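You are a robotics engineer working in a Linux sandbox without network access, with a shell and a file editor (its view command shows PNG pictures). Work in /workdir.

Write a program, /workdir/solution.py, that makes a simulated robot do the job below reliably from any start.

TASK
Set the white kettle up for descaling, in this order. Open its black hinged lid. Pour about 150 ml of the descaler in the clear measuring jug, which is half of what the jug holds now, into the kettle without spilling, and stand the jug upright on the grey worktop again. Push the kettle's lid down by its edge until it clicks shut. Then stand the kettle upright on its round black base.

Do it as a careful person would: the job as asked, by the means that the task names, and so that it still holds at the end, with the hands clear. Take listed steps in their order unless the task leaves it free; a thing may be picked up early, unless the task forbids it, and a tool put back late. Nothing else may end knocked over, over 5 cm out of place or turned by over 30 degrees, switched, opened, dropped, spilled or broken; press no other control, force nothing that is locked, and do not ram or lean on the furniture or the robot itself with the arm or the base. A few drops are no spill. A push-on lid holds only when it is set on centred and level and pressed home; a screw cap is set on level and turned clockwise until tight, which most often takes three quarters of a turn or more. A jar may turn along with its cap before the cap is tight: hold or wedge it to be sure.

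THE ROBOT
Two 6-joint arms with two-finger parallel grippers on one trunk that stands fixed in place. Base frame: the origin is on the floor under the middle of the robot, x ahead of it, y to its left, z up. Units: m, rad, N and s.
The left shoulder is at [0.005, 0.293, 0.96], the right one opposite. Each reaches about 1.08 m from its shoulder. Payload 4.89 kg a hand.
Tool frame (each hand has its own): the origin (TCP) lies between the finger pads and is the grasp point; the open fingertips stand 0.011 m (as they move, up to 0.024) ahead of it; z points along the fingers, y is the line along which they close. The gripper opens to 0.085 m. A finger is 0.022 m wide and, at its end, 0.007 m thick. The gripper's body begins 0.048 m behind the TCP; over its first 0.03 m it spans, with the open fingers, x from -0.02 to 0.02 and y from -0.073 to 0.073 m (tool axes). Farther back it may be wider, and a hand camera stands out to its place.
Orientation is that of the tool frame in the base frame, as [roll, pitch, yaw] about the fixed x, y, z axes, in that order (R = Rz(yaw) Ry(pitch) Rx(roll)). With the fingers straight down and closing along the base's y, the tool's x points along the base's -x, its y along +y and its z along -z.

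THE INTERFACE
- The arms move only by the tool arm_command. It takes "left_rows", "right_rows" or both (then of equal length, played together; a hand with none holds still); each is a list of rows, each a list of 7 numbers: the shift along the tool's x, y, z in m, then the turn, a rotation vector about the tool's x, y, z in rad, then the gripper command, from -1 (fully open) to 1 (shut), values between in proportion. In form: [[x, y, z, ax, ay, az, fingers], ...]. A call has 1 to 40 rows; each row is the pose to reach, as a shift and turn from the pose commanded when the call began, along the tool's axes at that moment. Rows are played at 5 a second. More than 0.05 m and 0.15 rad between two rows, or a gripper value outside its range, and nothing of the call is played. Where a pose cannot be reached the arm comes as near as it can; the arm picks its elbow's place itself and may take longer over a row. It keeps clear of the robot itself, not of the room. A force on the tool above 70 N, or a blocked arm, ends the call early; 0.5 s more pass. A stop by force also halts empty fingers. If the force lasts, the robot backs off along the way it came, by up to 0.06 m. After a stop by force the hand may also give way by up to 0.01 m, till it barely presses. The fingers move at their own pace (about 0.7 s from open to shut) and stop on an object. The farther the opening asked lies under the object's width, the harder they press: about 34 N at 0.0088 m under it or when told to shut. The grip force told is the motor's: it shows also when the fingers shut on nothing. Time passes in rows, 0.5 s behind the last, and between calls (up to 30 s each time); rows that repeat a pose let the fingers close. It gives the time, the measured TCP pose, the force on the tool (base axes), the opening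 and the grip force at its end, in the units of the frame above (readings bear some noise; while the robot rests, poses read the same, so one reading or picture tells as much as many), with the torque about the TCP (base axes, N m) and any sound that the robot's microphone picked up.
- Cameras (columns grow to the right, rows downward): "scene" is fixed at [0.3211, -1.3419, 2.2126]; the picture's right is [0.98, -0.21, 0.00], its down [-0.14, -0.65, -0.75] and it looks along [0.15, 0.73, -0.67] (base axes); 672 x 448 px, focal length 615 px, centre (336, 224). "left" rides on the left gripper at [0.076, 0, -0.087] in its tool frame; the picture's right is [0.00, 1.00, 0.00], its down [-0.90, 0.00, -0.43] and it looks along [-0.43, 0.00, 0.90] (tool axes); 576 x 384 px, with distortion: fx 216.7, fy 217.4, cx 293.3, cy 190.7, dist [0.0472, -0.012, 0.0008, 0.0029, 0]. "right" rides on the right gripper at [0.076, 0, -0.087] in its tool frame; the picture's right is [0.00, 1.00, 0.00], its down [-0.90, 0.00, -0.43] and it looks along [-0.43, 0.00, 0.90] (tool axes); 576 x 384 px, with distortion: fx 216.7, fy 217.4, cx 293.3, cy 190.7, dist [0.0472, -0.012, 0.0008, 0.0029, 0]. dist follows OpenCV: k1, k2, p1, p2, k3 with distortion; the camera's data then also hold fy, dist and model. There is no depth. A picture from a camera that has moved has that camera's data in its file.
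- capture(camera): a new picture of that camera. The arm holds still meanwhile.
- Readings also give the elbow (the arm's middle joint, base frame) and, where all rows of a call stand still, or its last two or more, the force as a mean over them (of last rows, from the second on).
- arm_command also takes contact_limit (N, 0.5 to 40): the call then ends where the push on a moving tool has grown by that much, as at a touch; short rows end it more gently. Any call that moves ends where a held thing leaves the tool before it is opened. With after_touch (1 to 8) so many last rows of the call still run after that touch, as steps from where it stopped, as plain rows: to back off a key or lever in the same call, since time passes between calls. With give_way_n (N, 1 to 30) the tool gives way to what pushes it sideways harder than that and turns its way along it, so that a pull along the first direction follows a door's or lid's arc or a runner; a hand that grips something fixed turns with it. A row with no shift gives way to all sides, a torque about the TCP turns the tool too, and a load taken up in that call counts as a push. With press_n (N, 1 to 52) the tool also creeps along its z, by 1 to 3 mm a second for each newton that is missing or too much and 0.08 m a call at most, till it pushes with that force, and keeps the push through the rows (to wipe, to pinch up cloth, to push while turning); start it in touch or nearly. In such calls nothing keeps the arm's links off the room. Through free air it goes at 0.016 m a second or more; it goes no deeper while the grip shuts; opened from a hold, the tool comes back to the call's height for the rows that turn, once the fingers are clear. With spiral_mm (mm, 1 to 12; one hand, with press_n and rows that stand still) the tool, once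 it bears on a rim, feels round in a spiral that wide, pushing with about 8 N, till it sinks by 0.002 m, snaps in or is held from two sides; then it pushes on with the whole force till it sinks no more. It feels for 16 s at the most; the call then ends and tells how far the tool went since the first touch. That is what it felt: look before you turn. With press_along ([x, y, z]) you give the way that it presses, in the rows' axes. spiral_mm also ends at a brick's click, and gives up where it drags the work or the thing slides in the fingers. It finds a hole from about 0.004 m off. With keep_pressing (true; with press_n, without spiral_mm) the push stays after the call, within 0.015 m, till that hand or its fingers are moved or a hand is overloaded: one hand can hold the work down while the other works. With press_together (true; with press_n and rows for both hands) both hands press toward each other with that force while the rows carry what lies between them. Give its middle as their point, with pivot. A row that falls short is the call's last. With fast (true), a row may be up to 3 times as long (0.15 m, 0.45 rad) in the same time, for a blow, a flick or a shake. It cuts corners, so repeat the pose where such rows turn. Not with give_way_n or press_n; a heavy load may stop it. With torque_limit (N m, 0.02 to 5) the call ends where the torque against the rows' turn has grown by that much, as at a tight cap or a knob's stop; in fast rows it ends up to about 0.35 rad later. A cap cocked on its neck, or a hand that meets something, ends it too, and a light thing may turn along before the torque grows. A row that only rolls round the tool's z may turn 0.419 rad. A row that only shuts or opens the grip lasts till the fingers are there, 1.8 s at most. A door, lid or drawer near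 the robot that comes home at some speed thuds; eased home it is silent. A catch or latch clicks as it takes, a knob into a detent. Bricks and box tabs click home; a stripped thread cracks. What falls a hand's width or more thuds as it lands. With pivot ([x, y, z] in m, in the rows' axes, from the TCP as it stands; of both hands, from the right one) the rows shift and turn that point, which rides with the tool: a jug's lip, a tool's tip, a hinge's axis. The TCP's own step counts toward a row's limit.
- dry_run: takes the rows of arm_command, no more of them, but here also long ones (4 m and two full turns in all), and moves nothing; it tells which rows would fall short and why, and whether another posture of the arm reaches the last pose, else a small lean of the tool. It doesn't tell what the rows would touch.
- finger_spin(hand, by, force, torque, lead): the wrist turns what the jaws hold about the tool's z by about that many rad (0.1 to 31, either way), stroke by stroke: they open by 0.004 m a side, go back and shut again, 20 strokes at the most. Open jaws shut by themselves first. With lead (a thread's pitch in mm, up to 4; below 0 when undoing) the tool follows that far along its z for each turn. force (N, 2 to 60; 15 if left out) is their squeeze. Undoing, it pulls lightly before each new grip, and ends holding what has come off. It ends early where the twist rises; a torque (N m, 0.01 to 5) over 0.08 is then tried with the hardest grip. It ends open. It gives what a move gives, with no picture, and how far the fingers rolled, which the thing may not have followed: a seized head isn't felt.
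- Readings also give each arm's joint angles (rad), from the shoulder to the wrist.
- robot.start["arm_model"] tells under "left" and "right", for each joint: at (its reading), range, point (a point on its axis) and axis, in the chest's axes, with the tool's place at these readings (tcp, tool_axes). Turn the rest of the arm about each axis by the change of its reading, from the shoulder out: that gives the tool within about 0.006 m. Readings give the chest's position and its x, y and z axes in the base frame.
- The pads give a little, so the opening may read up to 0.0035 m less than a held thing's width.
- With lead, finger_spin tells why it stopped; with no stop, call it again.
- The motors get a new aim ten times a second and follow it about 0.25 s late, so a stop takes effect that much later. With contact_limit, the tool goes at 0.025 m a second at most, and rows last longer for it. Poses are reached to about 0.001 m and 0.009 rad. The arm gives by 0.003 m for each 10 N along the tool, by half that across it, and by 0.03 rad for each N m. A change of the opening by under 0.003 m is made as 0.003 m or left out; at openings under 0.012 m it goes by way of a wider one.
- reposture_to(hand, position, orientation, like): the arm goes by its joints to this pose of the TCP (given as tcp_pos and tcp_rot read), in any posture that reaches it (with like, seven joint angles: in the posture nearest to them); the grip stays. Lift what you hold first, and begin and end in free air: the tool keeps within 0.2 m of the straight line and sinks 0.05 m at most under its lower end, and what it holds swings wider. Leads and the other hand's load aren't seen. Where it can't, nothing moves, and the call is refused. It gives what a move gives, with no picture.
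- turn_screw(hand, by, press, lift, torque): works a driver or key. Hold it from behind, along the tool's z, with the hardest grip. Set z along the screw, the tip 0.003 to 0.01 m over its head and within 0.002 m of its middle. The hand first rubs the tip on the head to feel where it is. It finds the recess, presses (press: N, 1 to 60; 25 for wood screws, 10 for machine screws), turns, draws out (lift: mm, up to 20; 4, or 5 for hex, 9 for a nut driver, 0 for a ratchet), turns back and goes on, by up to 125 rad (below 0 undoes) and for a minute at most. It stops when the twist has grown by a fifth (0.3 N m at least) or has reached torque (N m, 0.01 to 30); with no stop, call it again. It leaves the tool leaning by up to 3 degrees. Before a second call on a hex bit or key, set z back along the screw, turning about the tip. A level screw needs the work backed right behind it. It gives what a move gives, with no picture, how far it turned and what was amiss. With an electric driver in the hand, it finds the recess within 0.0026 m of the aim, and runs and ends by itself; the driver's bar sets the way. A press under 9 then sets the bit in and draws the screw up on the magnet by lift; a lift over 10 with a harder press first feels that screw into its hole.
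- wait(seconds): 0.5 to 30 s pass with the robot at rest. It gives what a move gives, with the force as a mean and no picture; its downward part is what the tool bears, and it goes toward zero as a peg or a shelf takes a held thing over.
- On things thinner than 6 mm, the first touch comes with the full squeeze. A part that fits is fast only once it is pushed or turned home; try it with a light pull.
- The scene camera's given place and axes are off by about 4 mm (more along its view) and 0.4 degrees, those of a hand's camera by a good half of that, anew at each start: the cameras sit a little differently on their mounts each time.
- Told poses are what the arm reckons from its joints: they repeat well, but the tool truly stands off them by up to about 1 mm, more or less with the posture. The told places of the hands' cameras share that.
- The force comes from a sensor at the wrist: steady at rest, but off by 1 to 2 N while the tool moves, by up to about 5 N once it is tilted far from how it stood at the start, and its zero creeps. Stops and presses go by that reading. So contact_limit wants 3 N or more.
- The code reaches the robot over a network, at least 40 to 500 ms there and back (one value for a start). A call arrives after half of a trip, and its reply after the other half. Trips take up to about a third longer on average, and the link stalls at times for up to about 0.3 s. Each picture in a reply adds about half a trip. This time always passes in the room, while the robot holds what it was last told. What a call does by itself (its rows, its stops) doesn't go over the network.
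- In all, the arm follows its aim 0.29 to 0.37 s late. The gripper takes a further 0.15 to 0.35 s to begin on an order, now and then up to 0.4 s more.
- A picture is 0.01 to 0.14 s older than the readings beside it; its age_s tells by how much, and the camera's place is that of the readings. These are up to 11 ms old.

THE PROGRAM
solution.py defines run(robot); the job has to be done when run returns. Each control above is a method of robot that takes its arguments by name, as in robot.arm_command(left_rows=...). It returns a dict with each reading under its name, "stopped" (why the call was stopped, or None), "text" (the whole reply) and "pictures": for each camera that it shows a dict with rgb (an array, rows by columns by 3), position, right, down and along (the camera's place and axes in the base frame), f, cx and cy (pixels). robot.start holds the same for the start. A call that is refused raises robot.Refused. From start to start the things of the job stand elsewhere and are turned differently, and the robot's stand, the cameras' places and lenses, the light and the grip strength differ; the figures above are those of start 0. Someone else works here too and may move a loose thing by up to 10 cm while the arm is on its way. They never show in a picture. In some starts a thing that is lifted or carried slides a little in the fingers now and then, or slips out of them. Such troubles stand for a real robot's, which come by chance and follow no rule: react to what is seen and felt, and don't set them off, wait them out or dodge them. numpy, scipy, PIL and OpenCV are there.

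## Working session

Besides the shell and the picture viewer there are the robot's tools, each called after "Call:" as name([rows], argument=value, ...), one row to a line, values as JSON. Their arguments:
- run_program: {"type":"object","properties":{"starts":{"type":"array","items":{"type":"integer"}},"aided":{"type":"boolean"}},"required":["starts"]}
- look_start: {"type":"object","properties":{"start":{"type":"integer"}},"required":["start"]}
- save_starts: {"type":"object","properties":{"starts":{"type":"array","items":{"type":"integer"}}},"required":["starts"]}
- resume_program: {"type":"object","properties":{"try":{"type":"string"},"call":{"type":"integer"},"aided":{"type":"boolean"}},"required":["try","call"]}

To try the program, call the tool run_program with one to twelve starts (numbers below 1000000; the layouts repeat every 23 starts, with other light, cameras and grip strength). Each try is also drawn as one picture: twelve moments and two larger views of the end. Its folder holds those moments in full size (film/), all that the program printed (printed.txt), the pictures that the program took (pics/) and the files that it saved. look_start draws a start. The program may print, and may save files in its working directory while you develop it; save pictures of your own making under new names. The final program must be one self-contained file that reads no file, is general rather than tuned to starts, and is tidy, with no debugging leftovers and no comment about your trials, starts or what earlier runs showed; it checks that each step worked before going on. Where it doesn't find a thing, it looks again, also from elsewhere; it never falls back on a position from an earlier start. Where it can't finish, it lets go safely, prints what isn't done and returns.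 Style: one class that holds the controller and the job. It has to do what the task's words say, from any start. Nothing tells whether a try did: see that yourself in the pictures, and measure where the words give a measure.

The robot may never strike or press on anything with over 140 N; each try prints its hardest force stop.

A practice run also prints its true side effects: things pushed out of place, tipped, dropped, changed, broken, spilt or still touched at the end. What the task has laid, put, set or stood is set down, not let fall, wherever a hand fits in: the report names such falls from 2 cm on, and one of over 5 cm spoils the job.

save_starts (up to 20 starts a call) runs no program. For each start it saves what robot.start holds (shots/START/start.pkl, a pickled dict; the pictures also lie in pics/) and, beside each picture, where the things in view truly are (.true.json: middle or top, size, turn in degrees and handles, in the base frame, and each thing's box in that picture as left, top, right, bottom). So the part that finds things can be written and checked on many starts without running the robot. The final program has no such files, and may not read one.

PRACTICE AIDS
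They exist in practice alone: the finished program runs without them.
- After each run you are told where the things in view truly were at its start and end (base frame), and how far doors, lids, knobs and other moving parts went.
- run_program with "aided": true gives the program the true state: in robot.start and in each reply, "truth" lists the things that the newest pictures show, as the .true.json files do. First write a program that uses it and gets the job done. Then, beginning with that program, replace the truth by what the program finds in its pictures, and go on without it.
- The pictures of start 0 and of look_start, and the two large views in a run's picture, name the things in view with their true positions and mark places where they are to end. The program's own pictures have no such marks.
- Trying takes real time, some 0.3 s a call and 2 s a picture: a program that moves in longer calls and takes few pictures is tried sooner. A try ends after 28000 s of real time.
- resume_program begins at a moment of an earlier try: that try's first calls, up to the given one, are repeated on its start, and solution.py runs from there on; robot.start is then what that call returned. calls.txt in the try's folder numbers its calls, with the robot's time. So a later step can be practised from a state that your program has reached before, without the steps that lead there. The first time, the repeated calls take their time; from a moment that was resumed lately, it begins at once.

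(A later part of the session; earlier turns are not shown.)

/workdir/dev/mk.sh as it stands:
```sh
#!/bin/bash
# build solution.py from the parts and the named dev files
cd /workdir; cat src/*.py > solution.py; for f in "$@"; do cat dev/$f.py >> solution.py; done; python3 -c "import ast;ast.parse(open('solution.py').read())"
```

```bash
cd /workdir; cat src/e_vision.py
```

```text
    # ---- Seeing: a thing is found by laying its outline on the edges in the pictures ----

    def snap(self, hand):
        """A view: a hand camera's picture with its edges, in which what lies behind the other arm is not free."""
        view = self.prepare(self.note(self.robot.capture(camera=hand))["pictures"][hand], self.gap(hand))
        return self.screen({**view, "camera": view["camera"] @ self.mount[hand]}, OTHER[hand])

    def screen(self, view, hand):
        """Shortens the view's free depths to the balls that cover an arm."""
        _, centres, radii = self.arm_balls(hand, self.joints(hand)[None], self.gap(hand))
        centres = moved(inv(view["camera"]), centres[0])
        for u, v, depth, radius in zip(*self.pixels(view, centres), centres[:, 2], radii):
            if depth > 0.1:
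                disc = cv2.circle(np.zeros(view["free"].shape, np.uint8), (int(u), int(v)), int(view["f"] * radius / depth), 1, -1)
                view["free"][disc > 0] = np.minimum(view["free"][disc > 0], depth)
        return view

    def find_mount(self, hand, picture):
        """How a camera sits off its told place, going by the open fingers in its picture."""
        view, tool = self.prepare(picture, FULL_GAP), self.tool(hand)
        view["free"][3:-3, 3:-3] = 1
        seen = self.fit([view], "gripper", FINGERS, tool, CAMERA, (3, 2.5, 3.5, 0.15, 0.15, 0.15), 800)
        return inv(view["camera"]) @ tool @ inv(seen) @ view["camera"]

    @staticmethod
    def edges(image, noise):
        """Maps of edge strength (up to about 200) for 24 directions, measured against the noise and the strongest edge nearby."""
        u, v = np.meshgrid(*[np.arange(-10, 11)] * 2)
        slopes = []
        for angle in np.arange(12) * 15 * DEG:
            across, along = u * np.cos(angle) + v * np.sin(angle), v * np.cos(angle) - u * np.sin(angle)
            kernel = across * np.exp(-across ** 2 / 2 - along ** 2 / 32)
            slopes.append(cv2.filter2D(image, -1, kernel / np.sum(kernel * across)))
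        slopes = np.array(slopes + [-slope for slope in slopes])
        shares = slopes / np.hypot(cv2.GaussianBlur(cv2.dilate(slopes.max(0), np.ones((3, 3))), (0, 0), 1), noise)
        return (200 * np.clip(shares, 0, 1.1) ** 2).astype(np.uint8)

    def prepare(self, picture, gap):
        """Adds the picture's edges, sharp and widened, and a map of the depths to which the sight is free."""
        grey = picture["rgb"].astype(np.float32) @ np.float32([0.5, 0.3, 0.2])
        sharp = self.edges(grey, 0.8 + 0.02 * cv2.GaussianBlur(grey, (0, 0), 3))
        wide = np.array([cv2.GaussianBlur(cv2.dilate(layer, np.ones((5, 5))), (0, 0), 1.2) for layer in sharp])
        rows, columns = np.indices(grey.shape)
        aside = np.abs(columns - picture["cx"]) - 950 * gap
        free = 9.0 * (rows < np.interp(aside, [-12, -10, 28, 60, 220], [325, 205, 205, 250, 325]))
        free[:3] = free[:, :3] = free[:, -3:] = 0
        camera = pose(picture["position"], np.transpose([picture[axis] for axis in ("right", "down", "along")]))
        return {**picture, "camera": camera, "free": free, "sharp": sharp, "wide": wide}

    @staticmethod
    def pixels(view, points):
        """Columns and rows of points given in the camera's frame."""
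        k1, k2, p1, p2, _ = view["dist"]
        x, y = (points[..., k] / np.maximum(points[..., 2], 1e-3) for k in (0, 1))
        square = np.minimum(x * x + y * y, 3)
        gain = 1 + square * (k1 + k2 * square)
        return (view["cx"] + view["f"] * (x * gain + 2 * p1 * x * y + p2 * (square + 2 * x * x)),
                view["cy"] + view["fy"] * (y * gain + 2 * p2 * x * y + p1 * (square + 2 * y * y)))

    def trace(self, view, name, outline, places):
        """Where an outline's edges fall in a view for each of the poses: column, row, direction (0 to 24) and weight."""
        middle, tangent, outward, normal = np.split(outline[:, :12], 4, axis=1)
        wide, thick, side, _, facing, taper, weight = outline[:, 12:].T
        seen_from = inv(view["camera"]) @ places
        eyes = inv(seen_from)[:, :3, 3]
        a, b, c = (eyes @ axis.T - dot(middle, axis) for axis in (outward / wide[:, None], normal / thick[:, None], tangent))
        size = np.hypot(a, b)
        cosine = (1 + taper * c) / size
        side = np.where(side == 0, -np.sign(b), side)
        sine = side * np.sqrt(np.maximum(1 - cosine ** 2, 0))
        offsets = (((a * cosine - b * sine) * wide / size)[..., None] * outward
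                   + ((b * cosine + a * sine) * thick / size)[..., None] * normal)
        points = moved(seen_from, middle + offsets)
        u, v = self.pixels(view, points)
        u2, v2 = self.pixels(view, moved(seen_from, middle + offsets + 0.001 * (tangent + taper[:, None] * offsets)))
        inside = (points[..., 2] > 0.02) & (np.abs(cosine) < 0.98) & ((facing == 0) | (a > 0))
        inside &= points[..., 2] < map_coordinates(view["free"], [v, u], order=0)
        kettle = places if name == "kettle" else self.where("kettle")
        if kettle is not None:
            local = inv(kettle) @ places
            inside &= ~self.behind_kettle(moved(local, eyes[:, None]), moved(local, middle + offsets))
        length = np.minimum(np.hypot(u2 - u, v2 - v) * points[..., 2] / (0.001 * view["f"]), 1)
        direction = np.arctan2(side * (u - u2), side * (v2 - v)) / (15 * DEG) % 24
        return u, v, direction, weight * inside * length

    def match(self, views, name, outline, places, layer):
        """For each of the poses, the summed strength of the edges under the outline, and how much of it shows."""
        strength = shown = 0
        for view in views:
            u, v, direction, weight = self.trace(view, name, outline, places)
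            seen = weight > 0
            either = seen & (outline[:, 15] == 0)
            edges = np.zeros((2, *u.shape))
            for k, which in enumerate((seen, either)):
                at = [direction[which] + 12 * k, v[which], u[which]]
                edges[k, which] = map_coordinates(view[layer], at, float, order=1, mode="grid-wrap") / 200
            strength, shown = strength + dot(edges.max(0), weight), shown + weight.sum(1)
        return strength, shown

    def evidence(self, views, name, outline, places, layer):
        """The strength beyond what chance gives."""
        strength, shown = self.match(views, name, outline, places, layer)
        return strength - CHANCE[layer] * shown

    def fit(self, views, name, outline, place, pivot, spread, first=300):
        """The pose near place, shifted and turned about the pivot by about spread, at which the outline lies best."""
        def poses(steps):
            result = np.tile(np.eye(4), (len(steps), 1, 1))
            result[:, :3, :3] = Rotation.from_rotvec(steps[:, 3:] * spread[3:] * DEG).as_matrix()
            result[:, :3, 3] = steps[:, :3] * spread[:3] / 1000 + pivot - result[:, :3, :3] @ pivot
            return place @ result

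        random, mean, scatter, spread = np.random.default_rng(0), np.zeros(6), np.eye(6), np.array(spread, float)
        for count, layer in [(first, "wide")] + [(100, "wide")] * 4 + [(100, "sharp")] * 10:
            steps = random.multivariate_normal(mean, scatter, count)
            scores = self.evidence(views, name, outline, poses(steps), layer) - 0.3 * dot(steps, steps)
            better = steps[np.argsort(-scores)[:16]]
            shares = unit(np.arange(16.0, 0, -1) ** 0.75) ** 2
            scatter = 0.35 * scatter + 0.65 * (better - mean).T * shares @ (better - mean)
            mean = shares @ better
        return poses(mean[None])[0]

    def outline(self, name):
        if name == "kettle":
            return np.vstack([ROUND_PARTS[name], RIMS[name][(RIMS[name][:, 0] < -0.04) | (self.lid > 0)], HANDLES[name], LID[self.lid]])
        return ROUND_PARTS[name] if name == "base" else np.vstack([ROUND_PARTS[name], RIMS[name], HANDLES[name]])

    def likeness(self, views, name, outline, place):
        """The mean strength of the edges under an outline, and how much of it shows."""
        strength, shown = self.match(views, name, outline, place[None], "sharp")
        return strength[0] / max(shown[0], 1), shown[0]

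    def found(self, views, name, outline, place, least):
        likeness, shown = self.likeness(views, name, outline, place)
        return likeness * min(shown / least, 1) > FOUND[name]

    def peaks(self, views, name, outline, xs, ys, count):
        """The spots on the worktop at which the outline lies best."""
        spots = np.tile(standing(0, 0, 0), (len(xs), len(ys), 1, 1))
        spots[..., 0, 3], spots[..., 1, 3] = xs[:, None], ys
        scores = np.array([self.evidence(views, name, outline, row, "wide") for row in spots])
        tops = scores == maximum_filter(scores, 5)
        return spots[tops][np.argsort(-scores[tops])[:count]]

    def find_corner(self, views):
        """Finds the worktop's near right corner."""
        edges = np.vstack(WORKTOP_EDGES)
        spot = self.peaks(views, "worktop", edges, np.arange(0.25, 0.52, 0.007), np.arange(-0.5, -0.14, 0.007), 1)[0]
        spot = self.fit(views, "worktop", edges, spot, 0.2 * (X + Y), (4, 4, 1, 0.1, 0.1, 0.3), 100)
        if all(self.found(views, "worktop", edge, spot, 20) for edge in WORKTOP_EDGES):
            self.corner = tuple(spot[:2, 3])
        return self.corner

    def search(self, name, views):
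        """Looks for a thing all over the worktop, and for the kettle on its base too."""
        xs, ys = (start + np.arange(0.02, 0.62, 0.008) for start in self.corner)
        rough = np.vstack([ROUND_PARTS[name], RIMS[name][RIMS[name][:, 0] > -0.04]]) if name in RIMS else ROUND_PARTS[name]
        spots = list(self.peaks(views, name, rough[::2], xs, ys, 6))
        if name == "kettle" and "base" in self.place:
            spots.append(pose(BASE_SEAT * Z) @ self.place["base"])
        turns = np.array([turn(Z, yaw * DEG) for yaw in range(0, 360, 6)])
        options = []
        for lid in LID if name == "kettle" else [self.lid]:
            with self.supposing(lid=lid):
                outline, guesses = self.outline(name), np.array(spots)[:, None] @ turns
                scores = np.array([self.evidence(views, name, outline, guess, "wide") for guess in guesses])
                for k in np.argsort(-scores.max(1))[:3]:
                    guess = guesses[k, scores[k].argmax()]
                    place = self.fit(views, name, outline, guess, 0.1 * Z, self.freedom(name, guess), 150)
                    if self.found(views, name, outline, place, 60):
                        options.append((self.evidence(views, name, outline, place[None], "sharp")[0], place))
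        if options:
            self.place[name] = self.settled(self.best(options)[1])
        return bool(options)

    def find_cord(self, views):
        """Sees whether the base's cord is strung across it: then its way to the plug, and where it passes the middle."""
        base, plug = self.place["base"][:3, 3], np.append(self.corner, 0) + PLUG
        shares, options = np.linspace(0, 1, 25)[:, None], []
        for bearing, sag in itertools.product(np.arange(0, 360, 3) * DEG, (0.004, 0.01, 0.016)):
            start = base + 0.088 * heading(bearing) + 0.027 * Z
            along = unit((plug - start) * [1, 1, 0])
            normal = np.cross(Z, along)
            if along @ heading(bearing) < -0.7:
                curve = start + (plug - 0.027 * along - start) * shares - 4 * sag * shares * (1 - shares) * Z
                outline = stroke(curve, normal, (0.003, 0.003), (1, -1), dark=True)
                score = self.evidence(views, "cord", outline, np.eye(4)[None], "wide")[0]
                options.append((score, (outline, along, normal * (normal @ (start - base)))))
        outline, along, passing = self.best(options)[1]
        place = self.fit(views, "cord", outline, np.eye(4), base + 0.07 * Z, (3, 3, 3, 1, 1, 1), 100)
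        self.cord = (along, passing) if self.found(views, "cord", outline, place, 60) else None

    def by_base(self, place):
        return "base" in self.place and apart(place, self.place["base"])[0] < 0.165

    def freedom(self, name, place):
        """How far a standing thing may be off the given pose; the kettle may lean where it overlaps its base."""
        return PERCHED_SPREAD if name == "kettle" and self.by_base(place) else STANDING_SPREAD

    @staticmethod
    def settled(place):
        """The upright pose on the worktop, or on the base, that is meant by this one, unless it clearly leans."""
        middle = moved(place, 0.1 * Z[None])[0]
        height = BASE_SEAT * (place[2, 3] > WORKTOP_Z + BASE_SEAT / 2)
        return place if tilt_of(place) > 2 * DEG else standing(*middle[:2], yaw_of(place), height)

    def refit(self, name, views):
        """Looks for a thing, standing or held, near where it should be, and tells whether it is there."""
        hand = next((hand for hand, (held, _) in self.load.items() if held == name), None)
        outline, places = self.outline(name), [self.where(name)]
        pivot, spread = (inv(self.load[hand][1])[:3, 3], HELD_SPREAD[name]) if hand else (0.1 * Z, self.freedom(name, places[0]))
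        for scale, tries in (0.35, 100), (1, 1000), (0.8, 300):
            places.append(self.fit(views, name, outline, places[-1], pivot, scale * np.array(spread), tries))
        place = places[self.evidence(views, name, outline, np.array(places), "sharp").argmax()]
        likeness, shown = self.likeness(views, name, outline, place)
        if likeness < STILL_THERE[name] + 1 / np.sqrt(max(shown, 1)):
            return False
        if hand:
            self.load[hand] = name, inv(self.aim[hand]) @ place
        else:
            self.place[name] = self.settled(place)
        return True

    def confirm(self, name, views, least=0):
        """It is trouble if a thing isn't where it should be, unless less than least of its outline would show there."""
        if self.likeness(views, name, self.outline(name), self.where(name))[1] >= least and not self.refit(name, views):
            if name not in [held for held, _ in self.load.values()]:
                self.search(name, views)
            raise Trouble(f"the {name} isn't where it was")

    def check_lid(self, views):
        """Sees whether the lid stands open; in doubt it is as it was."""
        with self.supposing(lid=LID_OPEN):
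            likeness, shown = self.likeness(views, "kettle", LID[LID_OPEN], self.where("kettle"))
        if shown > 18:
            self.lid = LID_OPEN * (likeness > (0.17 if self.lid else 0.26))

    def level_evidence(self, view, jug):
        """How well the edge of the liquid's darker, greener surface shows in a view of the jug, for each of the AMOUNTS."""
        up, levels = jug[2, :3], np.linspace(-0.05, 0.1, 76)
        outward = loop(1, 0, 60)
        red, green, _ = cv2.split(np.log(view["rgb"].astype(np.float32) + 15))
        views = [view, {**view, "sharp": self.edges(cv2.GaussianBlur(100 * (red - green), (0, 0), 0.8), 0.5)}]
        scores = []
        for level in np.interp(AMOUNTS, [self.volume(tilt_of(jug), level) + 1e-3 * level for level in levels], levels):
            heights = (level * up[2] - JUG_INSIDE * outward @ up) / (up[2] + JUG_FLARE * outward @ up)
            edge = outward * (JUG_INSIDE + JUG_FLARE * heights[:, None]) + np.outer(heights, Z)
            outline = stroke(edge, up, dark=True, weight=heights[1:] > JUG_FLOOR + 0.004)
            scores.append(self.evidence(views, "jug", outline, jug[None], "sharp")[0])
        return np.array(scores)
```

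```bash
cd /workdir; cat src/f_job.py; cat dev/aid.py
```

```text
    # ---- Looking ----

    def survey(self):
        """Looks over the worktop from one place after another until everything not in a hand is found."""
        hands = [hand for hand in HANDS if hand not in self.load]
        names = [name for name in ("base", "kettle", "jug") if name not in [held for held, _ in self.load.values()]]
        views = []
        for count, (x, y, bearing) in enumerate([(0.52, -0.1, -140), (0.5, 0.14, 140), (0.7, -0.08, -110),
                                                 (0.6, 0.05, 100), (0.5, -0.05, 180), (0.62, 0.1, -160)], 1):
            hand = hands[0] if bearing < 0 else hands[-1]
            try:
                views.append(self.look([hand], np.array([x, y, 1.0]), (bearing + np.array([0, 30, -30, 60, -60])) * DEG,
                                       (65, 78) if count < 3 else (52, 65, 78), (0.42, 0.47)))
            except Trouble as trouble:
                print("Skipping a view:", trouble)
            if len(views) >= 3 and (self.corner or self.find_corner(views)) and all(self.search(name, views) for name in names):
                if not self.by_base(self.place["kettle"]):
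                    self.find_cord(views)
                return self.check_lid(views)
        raise Trouble("not everything is to be seen")

    def inspect(self, name, hand):
        """Looks at a standing thing from above and aside, and confirms its place."""
        place = self.place[name]
        bearings = yaw_of(place) + np.array([110, -110, 80, -80, 140, -140, 180, 40, -40]) * DEG
        height, elevations, distances = {"kettle": (0.17, (58, 72), (0.27, 0.33)), "jug": (0.06, (55, 70), (0.27, 0.33))}[name]
        target, sights = place[:3, 3] + height * Z, moved(place, ring(0.055, 0.05, 6)) if name == "jug" else ()
        views = [self.look([hand, OTHER[hand]], target, bearings, elevations, distances, sights)]
        self.confirm(name, views)
        if name == "kettle":
            self.check_lid(views)

    def watch(self, hand, tools, target, bearings, elevations, sights):
        """Brings the free hand's camera to bear on the target, if there is room clear of where the working hand will go."""
        self.reserved = {hand: self.inverse(hand, np.asarray(tools))}
        choices = self.viewpoints([OTHER[hand]], target, bearings, elevations, (0.32, 0.4, 0.48, 0.56), sights)
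        self.reserved = {}
        self.go_to_view(choices)

    # ---- Handling ----

    def reach_for(self, hand, name, way, gap):
        """Goes to the first pose of way(), confirms the thing's place from there, and feels along the rest."""
        self.park(OTHER[hand])
        self.travel(hand, way()[0], gap)
        self.confirm(name, [self.snap(hand)])
        self.follow(hand, way()[:1])
        if self.follow(hand, way(), 0.016, touch=6):
            raise Trouble(f"the hand met something on its way to the {name}")

    def take(self, hand, name, grip, gap, widths):
        """Grips a standing thing; the opening must then lie within widths."""
        self.reach_for(hand, name, lambda: [self.place[name] @ grip @ BACK, self.place[name] @ grip], gap)
        self.jaws(hand, 0)
        if not widths[0] < self.gap(hand) < widths[1]:
            raise Trouble(f"the grip on the {name} isn't right")

    def let_go(self, hand, gap):
        """Opens the fingers and draws the hand back along them."""
        self.jaws(hand, gap)
        self.load.pop(hand, None)
        if self.follow(hand, [self.aim[hand] @ BACK], 0.016, touch=6):
            raise Trouble("the hand caught on something as it drew back")

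    def carry(self, hand, places, step=0.025, angle=0.1, touch=None):
        """Moves the held thing through these poses of its own."""
        return self.follow(hand, np.asarray(places) @ inv(self.load[hand][1]), step, angle, touch)

    def set_down(self, hand, place):
        """Lowers the held thing on to the place till it is borne, and lets go."""
        name = self.load[hand][0]
        self.carry(hand, [pose(np.clip(self.where(name)[2, 3] - place[2, 3], 0.014, 0.025) * Z) @ place], 0.015)
        if not self.carry(hand, [pose(-0.025 * Z) @ place], 0.004, touch=8 if name == "kettle" else 4):
            raise Trouble(f"the {name} isn't borne by anything")
        self.place[name] = place
        self.let_go(hand, min(self.gap(hand) + (0.014 if name == "kettle" else 0.02), 0.07))

    def make_easy(self, *steps):
        """Slides or turns the kettle where the steps, given as (plan, lid angle), are awkward as it stands."""
        _, path = self.plan_shift(steps)
        if path is not None:
            hand, grip = self.need(self.plan_sliding(path), "slide the kettle")
            self.take(hand, "kettle", grip, 0.05, (0.012, 0.034))
            self.follow(hand, self.place["kettle"] @ inv(path[0]) @ path @ grip, 0.008, 0.06)
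            self.place["kettle"] = self.aim[hand] @ inv(grip)
            self.let_go(hand, 0.05)
            self.inspect("kettle", hand)

    def put_jug_back(self, hand):
        """Stands the held jug where it stood, or else as near to there as there is room."""
        self.upright(hand)
        plan = self.plan_return(hand)
        if plan[0] < 0.5:
            self.park(OTHER[hand])
            plan = self.plan_return(hand)
        path, goal = self.need(plan, "put the jug back")
        for leg in path[:9], path[9:]:
            self.carry(hand, leg)
            self.refit("jug", [self.snap(hand)])
        self.set_down(hand, goal)

    def recover(self):
        """Sets down whatever is held, and frees the hands."""
        for hand in HANDS:
            if hand in self.load and self.gap(hand) < 0.012:
                del self.load[hand]
        for hand, (name, _) in list(self.load.items()):
            if name == "jug":
                self.put_jug_back(hand)
            else:
                now, home = self.where("kettle"), self.place["kettle"]
                self.park(OTHER[hand])
                self.carry(hand, [standing(*place[:2, 3], yaw_of(place), KETTLE_LIFT) for place in (now, home)], 0.02, 0.08)
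                self.set_down(hand, home)
        for hand in HANDS:
            if self.clearance(hand, self.joints(hand)[None], gap=FULL_GAP, alone=True)[0] < 0.015:
                self.let_go(hand, min(max(self.gap(hand) + 0.022, 0.05), 0.07))

    # ---- Pouring ----

    @staticmethod
    def volume(tilt, level):
        """Millilitres in the jug at a tilt, where the liquid's surface crosses the jug's axis at this level."""
        heights = np.linspace(JUG_FLOOR, JUG_LIP[2], 284)
        radii = JUG_INSIDE + JUG_FLARE * heights
        cut = np.clip((level - heights) / (radii * np.tan(max(tilt, 0.01))), -1, 1)
        return 1e6 * np.trapezoid(radii ** 2 * (np.arccos(-cut) + cut * np.sqrt(1 - cut ** 2)), heights)

    def kept(self, tilt):
        """Millilitres that the jug keeps at a tilt, while the rest runs out."""
        return self.volume(tilt, JUG_LIP[2] - JUG_WEIR * np.tan(tilt))

    def tip(self, hand, side, tilt):
        now = tilt_of(self.where("jug"))
        tilts = np.linspace(now, tilt, 2 + int(abs(tilt - now) / 0.08))[1:]
        self.carry(hand, [self.pouring(side, angle) for angle in tilts], 0.03, 0.13)

    def upright(self, hand):
        """Tips the held jug back and away from the kettle."""
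        if tilt_of(self.where("jug")) > 15 * DEG:
            self.tip(hand, yaw_of(self.where("jug")), 0.0)

    def check_hold(self, hand):
        """Sees how the jug sits in the hand; it is trouble if it has slid far. Gives the view."""
        view = self.snap(hand)
        self.confirm("jug", [view])
        if inv(self.load[hand][1])[2, 3] > JUG_GRIP[2] + 0.012:
            raise Trouble("the jug is sliding out of the fingers")
        return view

    def check_kettle(self, hand):
        """Sees with the free hand that the kettle still stands where it did, with its lid open."""
        views = [self.snap(OTHER[hand])]
        self.confirm("kettle", views, 18)
        self.check_lid(views)
        if not self.lid:
            raise Trouble("the lid fell shut")

    def gauge(self, hand, side, expected, doubt):
        """Millilitres in the held jug, read off the edge of its surface at tilts too small to pour."""
        scores = -((AMOUNTS - expected) / doubt) ** 2
        for count, tilt in enumerate((44, 41, 38, 35), 1):
            self.tip(hand, side, tilt * DEG)
            self.pause(0.5)
            scores += self.level_evidence(self.check_hold(hand), self.where("jug"))
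            amount = AMOUNTS[scores.argmax()]
            if count > 1 and scores.max() > scores[np.abs(AMOUNTS - amount) > 16].max() + 6:
                break
        return amount

    def meter(self, hand, side):
        """Pours a little less than the measure, reads what is left, and tops up.

        The measure lies between the 150 ml and the half fill asked for, where they differ.
        """
        self.left = self.gauge(hand, side, self.left, 120)
        self.full = self.full or self.left
        goal, error, tilts = self.full - np.sqrt(MEASURE * self.full / 2), 0.0, np.linspace(76, 30, 47) * DEG
        for spare in (10, 0, 0, 0):
            if self.left < goal + 9:
                return
            self.check_kettle(hand)
            tilt = np.interp(goal + spare - error, [self.kept(tilt) for tilt in tilts], tilts)
            for seconds in 2, 4:
                self.tip(hand, side, tilt)
                self.pause(seconds)
                self.check_hold(hand)
            expected = self.kept(tilt_of(self.where("jug")))
            self.left = self.gauge(hand, side, min(expected + error, self.left), 30)
            error = self.left - expected if error else 0.7 * (self.left - expected)
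        if self.left > goal + 15:
            raise Trouble("too little runs out of the jug")

    # ---- The job ----

    def open_lid(self):
        if self.lid:
            return
        self.make_easy((self.plan_opening, 0), (self.plan_shutting, LID_OPEN), (self.plan_carrying, 0), (self.plan_pouring, LID_OPEN))
        hand, grip = self.need(self.plan_opening(), "open the lid")
        self.take(hand, "kettle", grip, 0.05, (0.014, 0.032))
        self.follow(hand, self.knob_poses(grip)[1], 0.02, 0.08)
        self.lid = LID_OPEN
        self.let_go(hand, 0.05)
        self.inspect("kettle", hand)
        if not self.lid:
            raise Trouble("the lid didn't stay open")

    def pour(self):
        if not self.poured:
            self.open_lid()
            self.make_easy((self.plan_pouring, LID_OPEN))
            self.inspect("jug", self.need(self.plan_pouring(), "pour")[0])
            hand, grip = self.need(self.plan_pouring(), "pour")
            self.take(hand, "jug", grip, 0.07, (0.04, 0.058))
            self.load[hand] = "jug", inv(grip)
            self.check_hold(hand)
            kettle, start = self.place["kettle"], JUG_LIFT @ self.place["jug"]
            side = self.need(self.plan_pouring_side(hand, grip, start), "pour")
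            path = self.need(self.plan_jug_carry(hand, grip, start, self.pouring(side, 0)), "carry the jug")

            sweep = np.array([self.place["jug"], *path[::2], *[self.pouring(side, tilt * DEG) for tilt in (20, 40, 60, 74)]])
            bearings = side + np.array([90, -90, 120, -120, 60, -60, 150, -150, 180]) * DEG
            self.watch(hand, sweep @ grip, kettle[:3, 3] + 0.17 * Z, bearings, (35, 48, 22, 60), moved(kettle, ring(0.06, 0.2, 8)))
            for leg in [pose(0.025 * Z) @ self.place["jug"]], path[:9], path[9:]:
                self.check_kettle(hand)
                self.carry(hand, leg)
                self.check_hold(hand)
            self.meter(hand, side)
            self.poured = True
            self.put_jug_back(hand)
        self.inspect("jug", min(HANDS, key=lambda hand: apart(self.aim[hand], self.place["jug"])[0]))
        print(f"Poured {self.full - self.left:.0f} ml of {self.full:.0f} ml.")

    def shut_lid(self):
        if not self.lid:
            return
        self.make_easy((self.plan_shutting, LID_OPEN))
        hand, flip, lean = self.need(self.plan_shutting(), "shut the lid")
        self.reach_for(hand, "kettle", lambda: self.push_poses(flip, lean)[0][:-1], 0.04)
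        _, arc, press = self.push_poses(flip, lean)
        self.heard = ""
        self.follow(hand, arc, 0.012)
        pressed = self.follow(hand, press, touch=8)
        self.lid = 0.0
        self.follow(hand, [pose(0.08 * Z) @ self.aim[hand]])
        self.inspect("kettle", hand)
        if self.lid or not (pressed or "click" in self.heard):
            raise Trouble("the lid didn't shut")

    def follow_kettle(self, hand):
        """Confirms the kettle in both hands' pictures, and the base where the free hand sees it."""
        views = [self.snap(side) for side in (OTHER[hand], hand)]
        self.confirm("kettle", views)
        self.confirm("base", views, 18)

    def seated(self):
        offset = self.place["kettle"][:2, 3] - self.place["base"][:2, 3]
        return np.linalg.norm(offset) < 0.012 and tilt_of(self.place["kettle"]) < 2 * DEG

    def seat_kettle(self):
        self.shut_lid()
        if self.seated():
            return
        self.make_easy((self.plan_carrying, 0))
        hand, grip = self.need(self.plan_carrying(), "carry the kettle")
        self.take(hand, "kettle", grip, 0.052, (0.022, 0.046))
        self.load[hand] = "kettle", inv(grip)
        start, base = self.place["kettle"], self.place["base"]
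        spin = self.need(self.plan_kettle_spin(hand, grip, start), "carry the kettle")
        stops = self.kettle_stops(start, spin)
        sights = moved(base, np.vstack([ring(0.088, 0.02, 8), ring(0.06, 0.12, 3), ring(0.06, 0.24, 3)]))
        bearings = -SIDE[hand] * np.array([110, 90, 130, 150, 170, 190, 70]) * DEG
        sweep = [*(through(stops, 0.07, 0.4) @ grip), stops[-1] @ grip @ BACK]
        self.watch(hand, sweep, base[:3, 3] + [-0.05, 0, 0.11], bearings, (32, 45, 58), sights)
        self.carry(hand, stops[:1], 0.008)
        for count in range(len(stops) + 2):
            self.follow_kettle(hand)
            leg = self.kettle_stops(start, spin)[min(count, len(stops) - 1):count + 2]
            distance, twist = apart(self.where("kettle"), leg[-1])
            if self.carry(hand, leg, *((0.01, 0.05, 12) if count else (0.02, 0.08))):
                raise Trouble("the kettle met something on its way")
            if len(leg) == 1 and distance < 0.006 and twist < 3 * DEG:
                break
        self.set_down(hand, standing(*leg[-1][:2, 3], yaw_of(leg[-1]), BASE_SEAT))
        self.follow_kettle(hand)
        if not self.seated() or self.lid:
            raise Trouble("the kettle doesn't sit on its base with the lid shut")

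    def insist(self, step):
        """Tries a step, and after any trouble frees the hands, looks afresh and tries again."""
        for attempt in range(5):
            try:
                if attempt:
                    self.recover()
                if attempt or not self.place:
                    self.survey()
                step()
                return True
            except (Trouble, self.robot.Refused) as trouble:
                print(f"Trouble at {self.readings['time']:.0f} s: {trouble}.")
        return False

    def run(self):
        steps = [("opening the lid", self.open_lid), ("pouring the descaler", self.pour),
                 ("shutting the lid", self.shut_lid), ("standing the kettle on its base", self.seat_kettle)]
        while steps and self.insist(steps[0][1]):
            steps.pop(0)
        for action in [self.recover] * bool(steps) + [lambda: self.park("right"), lambda: self.park("left")]:
            with contextlib.suppress(Trouble, self.robot.Refused):
                action()
        print("Not done: " + ", ".join(name for name, _ in steps) + "." if steps else "Done.")


def run(robot):
    KettleJob(robot).run()
import pickle,time
def kabsch(A,B):
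    A=np.array(A,float);B=np.array(B,float);a,b=A.mean(0),B.mean(0);U,_,V=np.linalg.svd((B-b).T@(A-a));R=U@np.diag([1,1,np.linalg.det(U@V)])@V;return pose(b-R@a,R)
def true_pose(t,name):
    if name=='base':
        b=t['kettle base'];p=b.get('top') or b['centre'];return standing(p[0],p[1],0)
    if name=='jug':
        j=t['measuring jug'];c=np.array(j['centre']);y=j['yaw']*DEG
        if j['tilt']==0 and j['foot_top_z'][0]<0.912:
            p=c-0.0145*heading(y);return standing(p[0],p[1],y)
        d=unit(np.array(j['handles'][0])-c);side=unit(np.cross(Z,d));R=np.stack([d,side,np.cross(d,side)],1)@turn(Y,np.arctan2(0.0075,0.081))[:3,:3]
        return pose(c-R@[0.0145,0,0.0725],R)
    k=t['kettle'];l=t['kettle lid'];y=k['yaw']*DEG
    if k['tilt']==0 and k['foot_top_z'][0]<0.912:
        p=np.array(k['centre'])-0.0285*heading(y);return standing(p[0],p[1],y)
    A=[(0.0285,0,0.098),(0.1225,0,0.113),HINGE,HINGE+0.1*Y];B=[k['centre'],k['handles'][0],l['pivot'],np.array(l['pivot'])+0.1*unit(np.array(l['axis']))]
    if abs(l['now'])<1: A.append((-0.016,0,0.222));B.append(l['handles'][0])
    return kabsch(A,B)
class Dev(KettleJob):
    """the real program, recording pictures and, where given, the truth"""
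    def __init__(s,robot):
        s.truth={};s.log=[];s.ev=[];s.tag='';super().__init__(robot);s.note(robot.start)
    def note(s,r):
        for t in r.get('truth') or []: s.truth[t['name']]=t
        return super().note(r)
    def say(s,*a): s.ev.append('%5.0f '%s.readings['time']+' '.join(map(str,a)))
    def record(s,cam,pic):
        pic={**pic,'rgb':cv2.imencode('.png',pic['rgb'])[1]}
        s.log.append(dict(tag=s.tag,cam=cam,pic=pic,truth=dict(s.truth),fresh=[t['name'] for t in s.readings.get('truth') or []],readings={k:v for k,v in s.readings.items() if k not in('pictures','truth','arm_model','text')},
            place=dict(s.place),load=dict(s.load),lid=s.lid,corner=s.corner,aim=dict(s.aim)))
    def snap(s,cam):
        import sys;s.tag='/'.join(sys._getframe(k).f_code.co_name for k in(3,2,1))
        v=super().snap(cam);s.record(cam,s.readings['pictures'][cam]);v['n']=len(s.log)-1;return v
    def likeness(s,views,name,outline,place):
        r=super().likeness(views,name,outline,place);s.last=place,*r;return r
    def tell(s,what,name,views,before):
        F,q,sh=s.last;f=lambda D:'[%d %d %d|%.1f %.1f %.1f]'%(*np.round(D[:3,3]*1000),*Rotation.from_matrix(D[:3,:3]).as_rotvec()/DEG)
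        held=[h for h in s.load if s.load[h][0]==name];out=[what,s.tag[:-5],views[-1]['n'],name+'*'*len(held),'q%.2f/%.0f'%(q,sh)]
        if before is not None: out+=['mv',f(inv(before)@F)]
        with contextlib.suppress(KeyError): out+=['err',f(inv(true_pose(s.truth,name))@F)]
        s.say(*out,*['gap%.1f/%.0f'%(s.gap(h)*1000,s.readings[h+'_gripper_force']) for h in held])
    def search(s,name,views):
        ok=super().search(name,views)
        if ok: s.likeness(views,name,s.outline(name),s.place[name])
        s.tell('search' if ok else 'MISS',name,views,None);return ok
    def refit(s,name,views):
        before=s.where(name);ok=super().refit(name,views);s.tell('fit' if ok else 'NOFIT',name,views,before);return ok
    def find_cord(s,views):
        super().find_cord(views);s.say('CORD q%.2f/%.0f'%s.last[1:],s.cord and np.round(s.cord,3).tolist())
    def check_lid(s,views):
        super().check_lid(views);s.say('lid %d q%.2f/%.0f'%(s.lid>0,*s.last[1:]),s.truth.get('kettle lid',{}).get('now',''))
    def follow(s,hand,poses,*a,**k):
        r=super().follow(hand,poses,*a,**k)
        if r: import sys;s.say('touch',sys._getframe(1).f_code.co_name,sys._getframe(2).f_code.co_name,'short %.1f'%(apart(poses[-1],s.tool(hand))[0]*1000),s.force(hand))
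        return r
    def recover(s):
        s.say('RECOVER');super().recover()
    def level_evidence(s,view,jug):
        e=super().level_evidence(view,jug);k=e.argmax();s.say('level tilt %.1f'%(tilt_of(jug)/DEG),AMOUNTS[k],'%.1f/%.1f'%(e[k],e[np.abs(AMOUNTS-AMOUNTS[k])>16].max()));return e
    def gauge(s,hand,side,expected,doubt):
        r=super().gauge(hand,side,expected,doubt);s.say('GAUGE expected %.0f read %.0f'%(expected,r));return r
    def tip(s,hand,side,tilt):
        if tilt>50*DEG: s.say('tip %.1f'%(tilt/DEG))
        super().tip(hand,side,tilt)
    def save(s):
        pickle.dump(s.log,open('log.pkl','wb'));open('events.txt','w').write('\n'.join(s.ev)+'\n')
class Mocked(KettleJob):
    def __init__(s,robot):
        s.truth={t['name']:t for t in robot.start['truth']};super().__init__(robot);s.inside=300
    def find_mount(s,*a): pass
    def snap(s,cam): return None
    def match(s,*a): return [0],[0]
    def find_corner(s,views):
        w=s.truth['sink unit worktop']['top'];s.corner=(w[0]-0.311,w[1]-0.29);return True
    def search(s,name,views):
        if name not in s.place: s.place[name]=true_pose(s.truth,name)
        return True
    def confirm(s,*a,**k): pass
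    def find_cord(s,views):
        u=unit((np.append(s.corner,0)+PLUG-s.place['base'][:3,3])*[1,1,0]);s.cord=(u,0*X) if abs(s.truth['kettle base']['yaw'])<30 else None
    def refit(s,*a): return True
    def check_lid(s,*a): pass
    def level_evidence(s,view,jug): return -np.abs(AMOUNTS-s.inside)
    def tip(s,hand,side,tilt):
        super().tip(hand,side,tilt)
        if tilt>50*DEG: s.inside=min(s.inside,s.volume(tilt,JUG_LIP[2]-JUG_WEIR*np.tan(tilt)))
    def watch(s,hand,*a):
        super().watch(hand,*a);print('W' if apart(s.aim[OTHER[hand]],s.rest_pose(OTHER[hand]))[0]>0.001 else 'blind',end=' ')
    def make_easy(s,*steps):
        a=s.place['kettle'];super().make_easy(*steps)
        if a is not s.place['kettle']: print('slide%d'%len(steps),end=' ')
def dump_jug(s):
    """practice only: empties the jug on the worktop, so that the report tells what was left in it"""
    jug=s.place['jug'];R=[]
    def arc(x,y,a): return [standing(x,y,a)@pose([0,0,0.25])@turn(Y,-t)@pose(-JUG_LIP) for t in np.linspace(0,95*DEG,14)]
    for hand,f in itertools.product(HANDS,(1,-1)):
        grip=frame(JUG_GRIP,-Z-0.06*X,f*Y);e=s.ease(hand,through([jug@grip,JUG_LIFT@jug@grip]),gap=0.07,near='jug')
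        if e>=0: R+=[(min(e,s.ease(hand,through(np.array([JUG_LIFT@jug]+arc(*p,a))@grip),gap=0.05,load=('jug',inv(grip)))),(hand,grip,arc(*p,a))) for a in np.arange(0,360,20)*DEG for p in[(0.5,0),(0.5,-0.1),(0.55,0.05)]]
    hand,grip,P=s.need(s.best(R),'dump')
    s.take(hand,'jug',grip,0.07,(0.04,0.058));s.load[hand]='jug',inv(grip);s.carry(hand,[JUG_LIFT@jug]);s.carry(hand,P);s.pause(10)
def run(robot):
    if type(robot).__name__=='Mock': return Mocked(robot).run()
    s=Dev(robot)
    for c,p in robot.start['pictures'].items(): s.tag='start';s.record(c,p)
    try:
        s.run()
        if DUMP: dump_jug(s)
    finally: s.save()
DUMP=False
_route=KettleJob.route
def _timed(s,hand,goal):
    t=time.time();r=_route(s,hand,goal);t=time.time()-t
    if r is None or t>1: print('route%s%.1f'%('X' if r is None else '',t),end=' ')
    return r
Mocked.route=_timed
```

```bash
cd /workdir; dev/mk.sh; cat runs/027_start13/events.txt; cat runs/027_start13/printed.txt; ls runs/027_start13 runs/027_start13/film; cat runs/027_start13/calls.txt | tail -40; cat dev/x4.py dev/x3.py
```

```text
   21 search survey/look 5 base q0.68/126 err [-1 -3 0|0.0 0.0 -51.0]
   21 search survey/look 5 kettle q0.49/330 err [-2 -2 0|0.0 0.0 0.8]
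   21 search survey/look 5 jug q0.41/236 err [0 0 0|0.0 0.0 -1.5]
   21 CORD q0.33/138 [[0.786, 0.619, 0.0], [-0.005, 0.006, 0.0]]
   21 lid 0 q0.04/56 -0.0
   37 fit take/reach_for 6 kettle q0.47/51 mv [0 1 3|0.0 -0.1 -0.5] err [-2 -1 3|0.0 -0.1 0.4]
   61 fit inspect/look 7 kettle q0.50/114 mv [1 5 0|0.1 0.1 -1.0] err [-1 4 0|0.1 0.1 -0.6]
   61 lid 0 q0.08/24 -0.0
   67 fit take/reach_for 8 kettle q0.58/57 mv [1 -4 -1|-0.0 -0.0 3.5] err [0 0 -1|-0.0 -0.0 2.8]
   85 fit seat_kettle/follow_kettle 10 kettle* q0.46/155 mv [13 -4 -15|-1.3 -5.4 -0.6] err [2 -1 -3|-1.1 -1.0 1.4] gap42.0/20
   85 fit seat_kettle/follow_kettle 10 base q0.73/43 mv [-1 3 -1|-0.0 0.0 -3.5] err [0 0 -1|-0.0 0.0 -54.5]
   90 fit seat_kettle/follow_kettle 12 kettle* q0.52/150 mv [0 -3 -2|0.3 -0.3 1.7] err [-1 -1 -1|-0.6 0.1 1.6] gap43.6/21
   90 fit seat_kettle/follow_kettle 12 base q0.69/43 mv [0 0 -1|-0.0 0.0 0.2] err [0 0 -1|0.0 0.0 -54.3]
  101 fit seat_kettle/follow_kettle 14 kettle* q0.42/163 mv [-3 5 1|1.0 0.7 -1.7] err [-3 2 -1|0.2 0.6 0.5] gap44.0/21
  101 fit seat_kettle/follow_kettle 14 base q0.48/19 mv [-1 0 0|-0.0 0.0 0.3] err [-1 1 0|-0.0 0.0 -54.1]
  105 fit seat_kettle/follow_kettle 16 kettle* q0.43/159 mv [2 2 0|0.5 -0.6 -1.3] err [-1 2 -1|0.3 0.3 -0.0] gap44.0/20
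  105 fit seat_kettle/follow_kettle 16 base q0.43/20 mv [-1 0 0|0.0 -0.0 -0.2] err [-1 2 0|-0.0 -0.0 -54.3]
  110 fit seat_kettle/follow_kettle 18 kettle* q0.44/161 mv [-2 -1 0|0.2 0.4 1.2] err [-3 1 -1|0.5 0.8 1.0] gap44.0/20
  114 fit seat_kettle/follow_kettle 20 kettle* q0.42/160 mv [0 -6 -3|-1.2 -1.1 2.4] err [-4 -1 -2|-0.2 0.2 2.2] gap44.9/21
  114 NOFIT seat_kettle/follow_kettle 20 base q0.30/23 mv [-4 13 0|0.0 -0.0 -0.5] err [-14 17 0|0.0 -0.0 -54.9]
  114 MISS seat_kettle/follow_kettle 20 base q0.35/21 err [-472 -134 0|0.0 0.0 -178.1]
  114 RECOVER
  131 touch carry set_down short 31.3 [ 0.3 -3.6 -8.8]
  160 search survey/look 23 base q0.75/111 err [-3 -4 0|0.0 0.0 -28.9]
  160 search survey/look 23 kettle q0.45/330 err [-3 1 0|0.0 0.0 0.1]
  160 search survey/look 23 jug q0.38/202 err [-1 -1 0|0.0 0.0 -2.1]
  160 CORD q0.33/117 [[0.732, 0.681, 0.0], [-0.01, 0.011, 0.0]]
  160 lid 0 q0.04/82 -0.0
  160 RECOVER
  191 search survey/look 26 base q0.72/124 err [-3 -3 0|0.0 0.0 35.1]
  191 search survey/look 26 kettle q0.43/305 err [-2 0 0|0.0 0.0 0.7]
  191 search survey/look 26 jug q0.37/222 err [-1 -1 0|0.0 0.0 0.6]
  191 CORD q0.37/140 [[0.751, 0.66, 0.0], [-0.011, 0.013, 0.0]]
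  191 lid 0 q0.06/71 -0.0
  191 RECOVER
  223 search survey/look 29 base q0.76/107 err [-3 -2 0|0.0 0.0 -48.8]
  223 search survey/look 29 kettle q0.43/305 err [-2 1 0|0.0 0.0 0.6]
  223 search survey/look 29 jug q0.44/210 err [-2 0 0|0.0 0.0 0.5]
  223 CORD q0.29/128 [[0.766, 0.643, 0.0], [-0.013, 0.015, 0.0]]
  223 lid 0 q0.05/65 -0.0
  223 RECOVER
  257 search survey/look 32 base q0.75/108 err [-3 -2 0|-0.0 -0.0 -122.2]
  257 search survey/look 32 kettle q0.43/304 err [-3 1 0|0.0 0.0 0.6]
  257 search survey/look 32 jug q0.45/209 err [-2 -1 0|0.0 0.0 0.2]
  257 CORD q0.36/115 [[0.722, 0.692, 0.0], [-0.008, 0.009, 0.0]]
  257 lid 0 q0.05/65 -0.0
  282 fit take/reach_for 33 kettle q0.51/86 mv [2 0 0|-0.0 0.1 -0.2] err [-1 1 0|-0.0 0.1 0.4]
  300 fit seat_kettle/follow_kettle 35 kettle* q0.42/41 mv [8 2 -9|0.7 -3.2 0.5] err [-2 1 3|-0.5 1.3 0.6] gap42.5/21
  300 fit seat_kettle/follow_kettle 35 base q0.55/62 mv [-4 0 0|0.0 0.0 -2.1] err [-1 0 0|0.0 -0.0 -124.3]
  305 fit seat_kettle/follow_kettle 37 kettle* q0.43/134 mv [2 -3 -7|0.0 -2.6 -2.0] err [-2 -3 -1|-1.0 -0.2 -1.0] gap43.6/21
  305 fit seat_kettle/follow_kettle 37 base q0.48/63 mv [0 -1 0|-0.0 0.0 -1.0] err [-1 1 0|0.0 0.0 -125.3]
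  315 fit seat_kettle/follow_kettle 39 kettle* q0.44/158 mv [1 5 1|1.6 0.3 0.9] err [-1 2 1|0.4 0.6 0.0] gap44.0/21
  319 fit seat_kettle/follow_kettle 41 kettle* q0.42/161 mv [1 4 -1|0.7 -0.3 -1.4] err [-1 0 0|0.2 0.2 0.6] gap44.0/21
  324 fit seat_kettle/follow_kettle 43 kettle* q0.47/150 mv [1 2 -1|0.2 -0.3 -1.0] err [0 2 0|0.3 0.1 -0.0] gap44.0/20
  329 fit seat_kettle/follow_kettle 45 kettle* q0.44/147 mv [0 -3 -1|-0.7 -0.3 0.5] err [-2 0 0|-0.4 0.6 -0.3] gap44.4/20
  329 NOFIT seat_kettle/follow_kettle 45 base q0.26/22 mv [-1 -1 -1|0.0 -0.0 1.0] err [-1 0 -1|-0.0 -0.0 -124.3]
  329 MISS seat_kettle/follow_kettle 45 base q0.26/44 err [-128 288 0|0.0 -0.0 131.9]
Trouble at 114 s: the base isn't where it was.
Trouble at 160 s: no way to carry the kettle.
Trouble at 191 s: no way to carry the kettle.
Trouble at 223 s: no way to carry the kettle.
Trouble at 329 s: the base isn't where it was.
Traceback (most recent call last):
  File "solution.py", line 1469, in run
    for bs in(110,150),(-110,-150): s.look(list(HANDS),b+0.04*Z,np.array(bs)*DEG,(35,45),(0.25,0.3))
                                    ~~~~~~^^^^^^^^^^^^^^^^^^^^^^^^^^^^^^^^^^^^^^^^^^^^^^^^^^^^^^^^^^
  File "solution.py", line 564, in look
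    hand = self.go_to_view(self.viewpoints(*wishes))
  File "solution.py", line 523, in go_to_view
    self.travel(hand, tool)
    ~~~~~~~~~~~^^^^^^^^^^^^
  File "solution.py", line 482, in travel
    self.follow(hand, poses, 0.049, 0.148)
    ~~~~~~~~~~~^^^^^^^^^^^^^^^^^^^^^^^^^^^
  File "solution.py", line 1401, in follow
    r=super().follow(hand,poses,*a,**k)
  File "solution.py", line 426, in follow
    raise Trouble(f"the {hand} arm didn't get there: {stopped or 'it fell short'}")
RuntimeError: the right arm didn't get there: stopped in row 8 (right hand): the force on the tool passed its limit at 81 N (the readings are from after the stop); the commanded pose is now the measured one
runs/027_start13:
calls.txt
events.txt
film
film.png
log.pkl
pics
printed.txt
solution.py

runs/027_start13/film:
00_0s.png
01_21s.png
02_44s.png
03_67s.png
04_90s.png
05_110s.png
06_139s.png
07_160s.png
08_208s.png
09_257s.png
10_300s.png
11_343s.png
70 215.1 s capture
71 218.8 s arm_command
72 223.2 s arm_command
73 223.5 s capture
74 241.4 s arm_command
75 241.6 s capture
76 246.4 s arm_command
77 249.6 s arm_command
78 249.9 s capture
79 253.4 s arm_command
80 257.1 s arm_command
81 257.4 s capture
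82 282.4 s arm_command
83 282.7 s capture
84 284.6 s arm_command
85 288.7 s arm_command
86 290.9 s arm_command
87 296.7 s arm_command
88 299.7 s arm_command
89 300.0 s capture
90 300.5 s capture
91 304.8 s arm_command
92 305.1 s capture
93 305.7 s capture
94 315.1 s arm_command
95 315.4 s capture
96 315.9 s capture
97 319.0 s arm_command
98 319.2 s capture
99 319.8 s capture
100 324.1 s arm_command
101 324.4 s capture
102 324.9 s capture
103 328.7 s arm_command
104 328.9 s capture
105 329.5 s capture
106 336.9 s arm_command
107 339.8 s arm_command
108 340.1 s capture
109 342.8 s arm_command
def run(robot):
    s=Dev(robot)
    for c,p in robot.start['pictures'].items(): s.tag='start';s.record(c,p)
    try:
        s.insist(s.seat_kettle);b=s.place['base'][:3,3]
        for bs in(110,150),(-110,-150): s.look(list(HANDS),b+0.04*Z,np.array(bs)*DEG,(35,45),(0.25,0.3))
        t=s.truth['kettle base'];K=true_pose(s.truth,'kettle');print('base',t.get('top') or t['centre'],t['yaw'],'kettle',K[:3,3].round(3),'tilt %.1f'%(tilt_of(K)/DEG))
    finally: s.save()
def run(robot):
    s=Dev(robot)
    for c,p in robot.start['pictures'].items(): s.tag='start';s.record(c,p)
    def views():
        b=s.place['base'][:3,3]
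        V=[s.look(list(HANDS),b+0.02*Z,np.array(bs)*DEG,el,(0.25,0.3)) for bs,el in[((180,150,210),(86,78)),((110,130),(45,55)),((-110,-130),(45,55))]]
        s.confirm('base',V);t=s.truth['kettle base'];print('base',t.get('top') or t['centre'],t['yaw'],'plug',s.truth.get('kettle plug'),'corner',np.round(s.corner,3))
    try:
        s.survey();views()
        t=s.truth['kettle base'];ex=(t['yaw']+(180 if 'top' in t else 90))*DEG
        B=s.place['base'];plug=np.array([s.corner[0]+0.59,s.corner[1]+0.325]);to=np.arctan2(*(plug-B[:2,3])[::-1]);off=wrap(ex-to)
        print('exit %.0f plug %.0f off %.0f'%(ex/DEG,to/DEG,off/DEG))
        spin=np.sign(off)*(70*DEG-abs(off));O=[]
        for hand,flip,lead in itertools.product(HANDS,(1,-1),(70,90,50)):
            a=ex+np.sign(off)*lead*DEG
            P=np.array([standing(*B[:2,3],a+k*spin)@frame(np.array([0.086,0,0.0425]),-Z,flip*Y) for k in np.linspace(0,1,12)])
            O.append((s.less(s.ease(hand,[P[0]@BACK,*P,P[-1]@BACK],gap=0.035,near='base'),abs(lead-70)/200),(hand,P)))
        hand,P=s.need(s.best(O),'turn')
        s.park(OTHER[hand]);s.travel(hand,P[0]@BACK,0.035);s.snap(hand)
        s.follow(hand,[P[0]@pose(-0.012*Z)]);r=s.follow(hand,[P[0]@pose(0.012*Z)],0.003,touch=4);print('touch',r,s.tool(hand)[2,3],s.force(hand))
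        dz=s.aim[hand][2,3]+0.003-P[0][2,3];P=pose(dz*Z)@P
        s.follow(hand,P[:1]);print(s.force(hand));s.jaws(hand,0);s.snap(hand);print('gap',s.gap(hand),s.force(hand))
        for part in P[:6],P[6:]:
            s.follow(hand,part,0.008,0.08);s.snap(hand);t=s.truth['kettle base'];print('gap',s.gap(hand),s.force(hand),t.get('top') or t['centre'],t['yaw'],t.get('tilt'))
        s.let_go(hand,0.035);views()
    finally: s.save()
```

Call:
run_program(starts=[1000,1001])

```text
start 1000: the program ran to its end; ended at 383 s after 156 calls; force stops 0; side effects: none; picture: runs/028_start1000/film.png
truly, at the start (base frame, m): kettle lid middle [0.438, -0.094, 1.109], turned to -0.0 degrees (shut 0.0, open 82.0); measuring jug middle [0.459, 0.248, 0.982], turned 99.0 degrees; kettle middle [0.461, -0.109, 1.008], turned -33.0 degrees; sink unit worktop top [0.649, 0.025, 0.91], turned -90.0 degrees; kettle base top [0.84, -0.179, 0.927], turned -108.0 degrees; kettle switch middle [0.429, -0.203, 0.932], turned to -0.0 degrees (shut 0.0, open 14.0)
truly, at the end (base frame, m): kettle lid middle [0.836, -0.179, 1.125], turned to -0.0 degrees (shut 0.0, open 82.0); measuring jug middle [0.46, 0.248, 0.982], turned 99.0 degrees; kettle middle [0.816, -0.198, 1.024], turned -135.0 degrees; sink unit worktop top [0.649, 0.025, 0.91], turned -90.0 degrees
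truly, parts that move: kettle lid turns from 0 (shut) to 82 (open) degrees: -0 at the start, -0 to 82 on the way, -0 at the end; kettle switch turns from 0 (shut) to 14 (open) degrees: -0 at the start, -0 to -0 on the way, 0 at the end; top sink unit drawer slides from 0 (shut) to 475 (open) mm: 0 at the start, 0 to 0 on the way, 0 at the end; tap spout turns from 0 (shut) to 60 (open) degrees: 0 at the start, 0 to 0 on the way, 0 at the end; tap lever turns from 0 (shut) to 40 (open) degrees: -0 at the start, -0 to -0 on the way, -0 at the end; top left spares cabinet drawer slides from 0 (shut) to 117 (open) mm: 0 at the start, 0 to 0 on the way, 0 at the end; middle left spares cabinet drawer slides from 0 (shut) to 117 (open) mm: 0 at the start, 0 to 0 on the way, 0 at the end; top middle spares cabinet drawer slides from 0 (shut) to 117 (open) mm: 0 at the start, 0 to 0 on the way, 0 at the end
Poured 154 ml of 302 ml.
Trouble at 295 s: the right arm didn't get there: it fell short.
Done.

start 1001: the program ran to its end; ended at 276 s after 127 calls; force stops 0; side effects: none; picture: runs/028_start1001/film.png
truly, at the start (base frame, m): kettle lid middle [0.547, -0.055, 1.109], turned to -0.0 degrees (shut 0.0, open 82.0); measuring jug middle [0.451, 0.16, 0.982], turned 154.0 degrees; kettle middle [0.52, -0.051, 1.008], turned 172.0 degrees; sink unit worktop top [0.649, -0.025, 0.91], turned -90.0 degrees; kettle base top [0.828, -0.115, 0.927], turned 158.0 degrees; kettle switch middle [0.51, 0.048, 0.932], turned to -0.0 degrees (shut 0.0, open 14.0)
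truly, at the end (base frame, m): kettle lid middle [0.823, -0.118, 1.125], turned to -0.0 degrees (shut 0.0, open 82.0); measuring jug middle [0.451, 0.16, 0.982], turned 154.0 degrees; kettle middle [0.812, -0.144, 1.024], turned -110.0 degrees; sink unit worktop top [0.649, -0.025, 0.91], turned -90.0 degrees
truly, parts that move: kettle lid turns from 0 (shut) to 82 (open) degrees: -0 at the start, -0 to 81.9 on the way, -0 at the end; kettle switch turns from 0 (shut) to 14 (open) degrees: -0 at the start, -0 to -0 on the way, 0 at the end; tap spout turns from 0 (shut) to 60 (open) degrees: 0 at the start, 0 to 0 on the way, 0 at the end; top left spares cabinet drawer slides from 0 (shut) to 117 (open) mm: 0 at the start, 0 to 0 on the way, 0 at the end; middle left spares cabinet drawer slides from 0 (shut) to 117 (open) mm: 0 at the start, 0 to 0 on the way, 0 at the end; bottom left spares cabinet drawer slides from 0 (shut) to 117 (open) mm: 0 at the start, 0 to 0 on the way, 0 at the end; top middle spares cabinet drawer slides from 0 (shut) to 117 (open) mm: 0 at the start, 0 to 0 on the way, 0 at the end; middle middle spares cabinet drawer slides from 0 (shut) to 117 (open) mm: 0 at the start, 0 to 0 on the way, 0 at the end
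Poured 152 ml of 290 ml.
Done.
```

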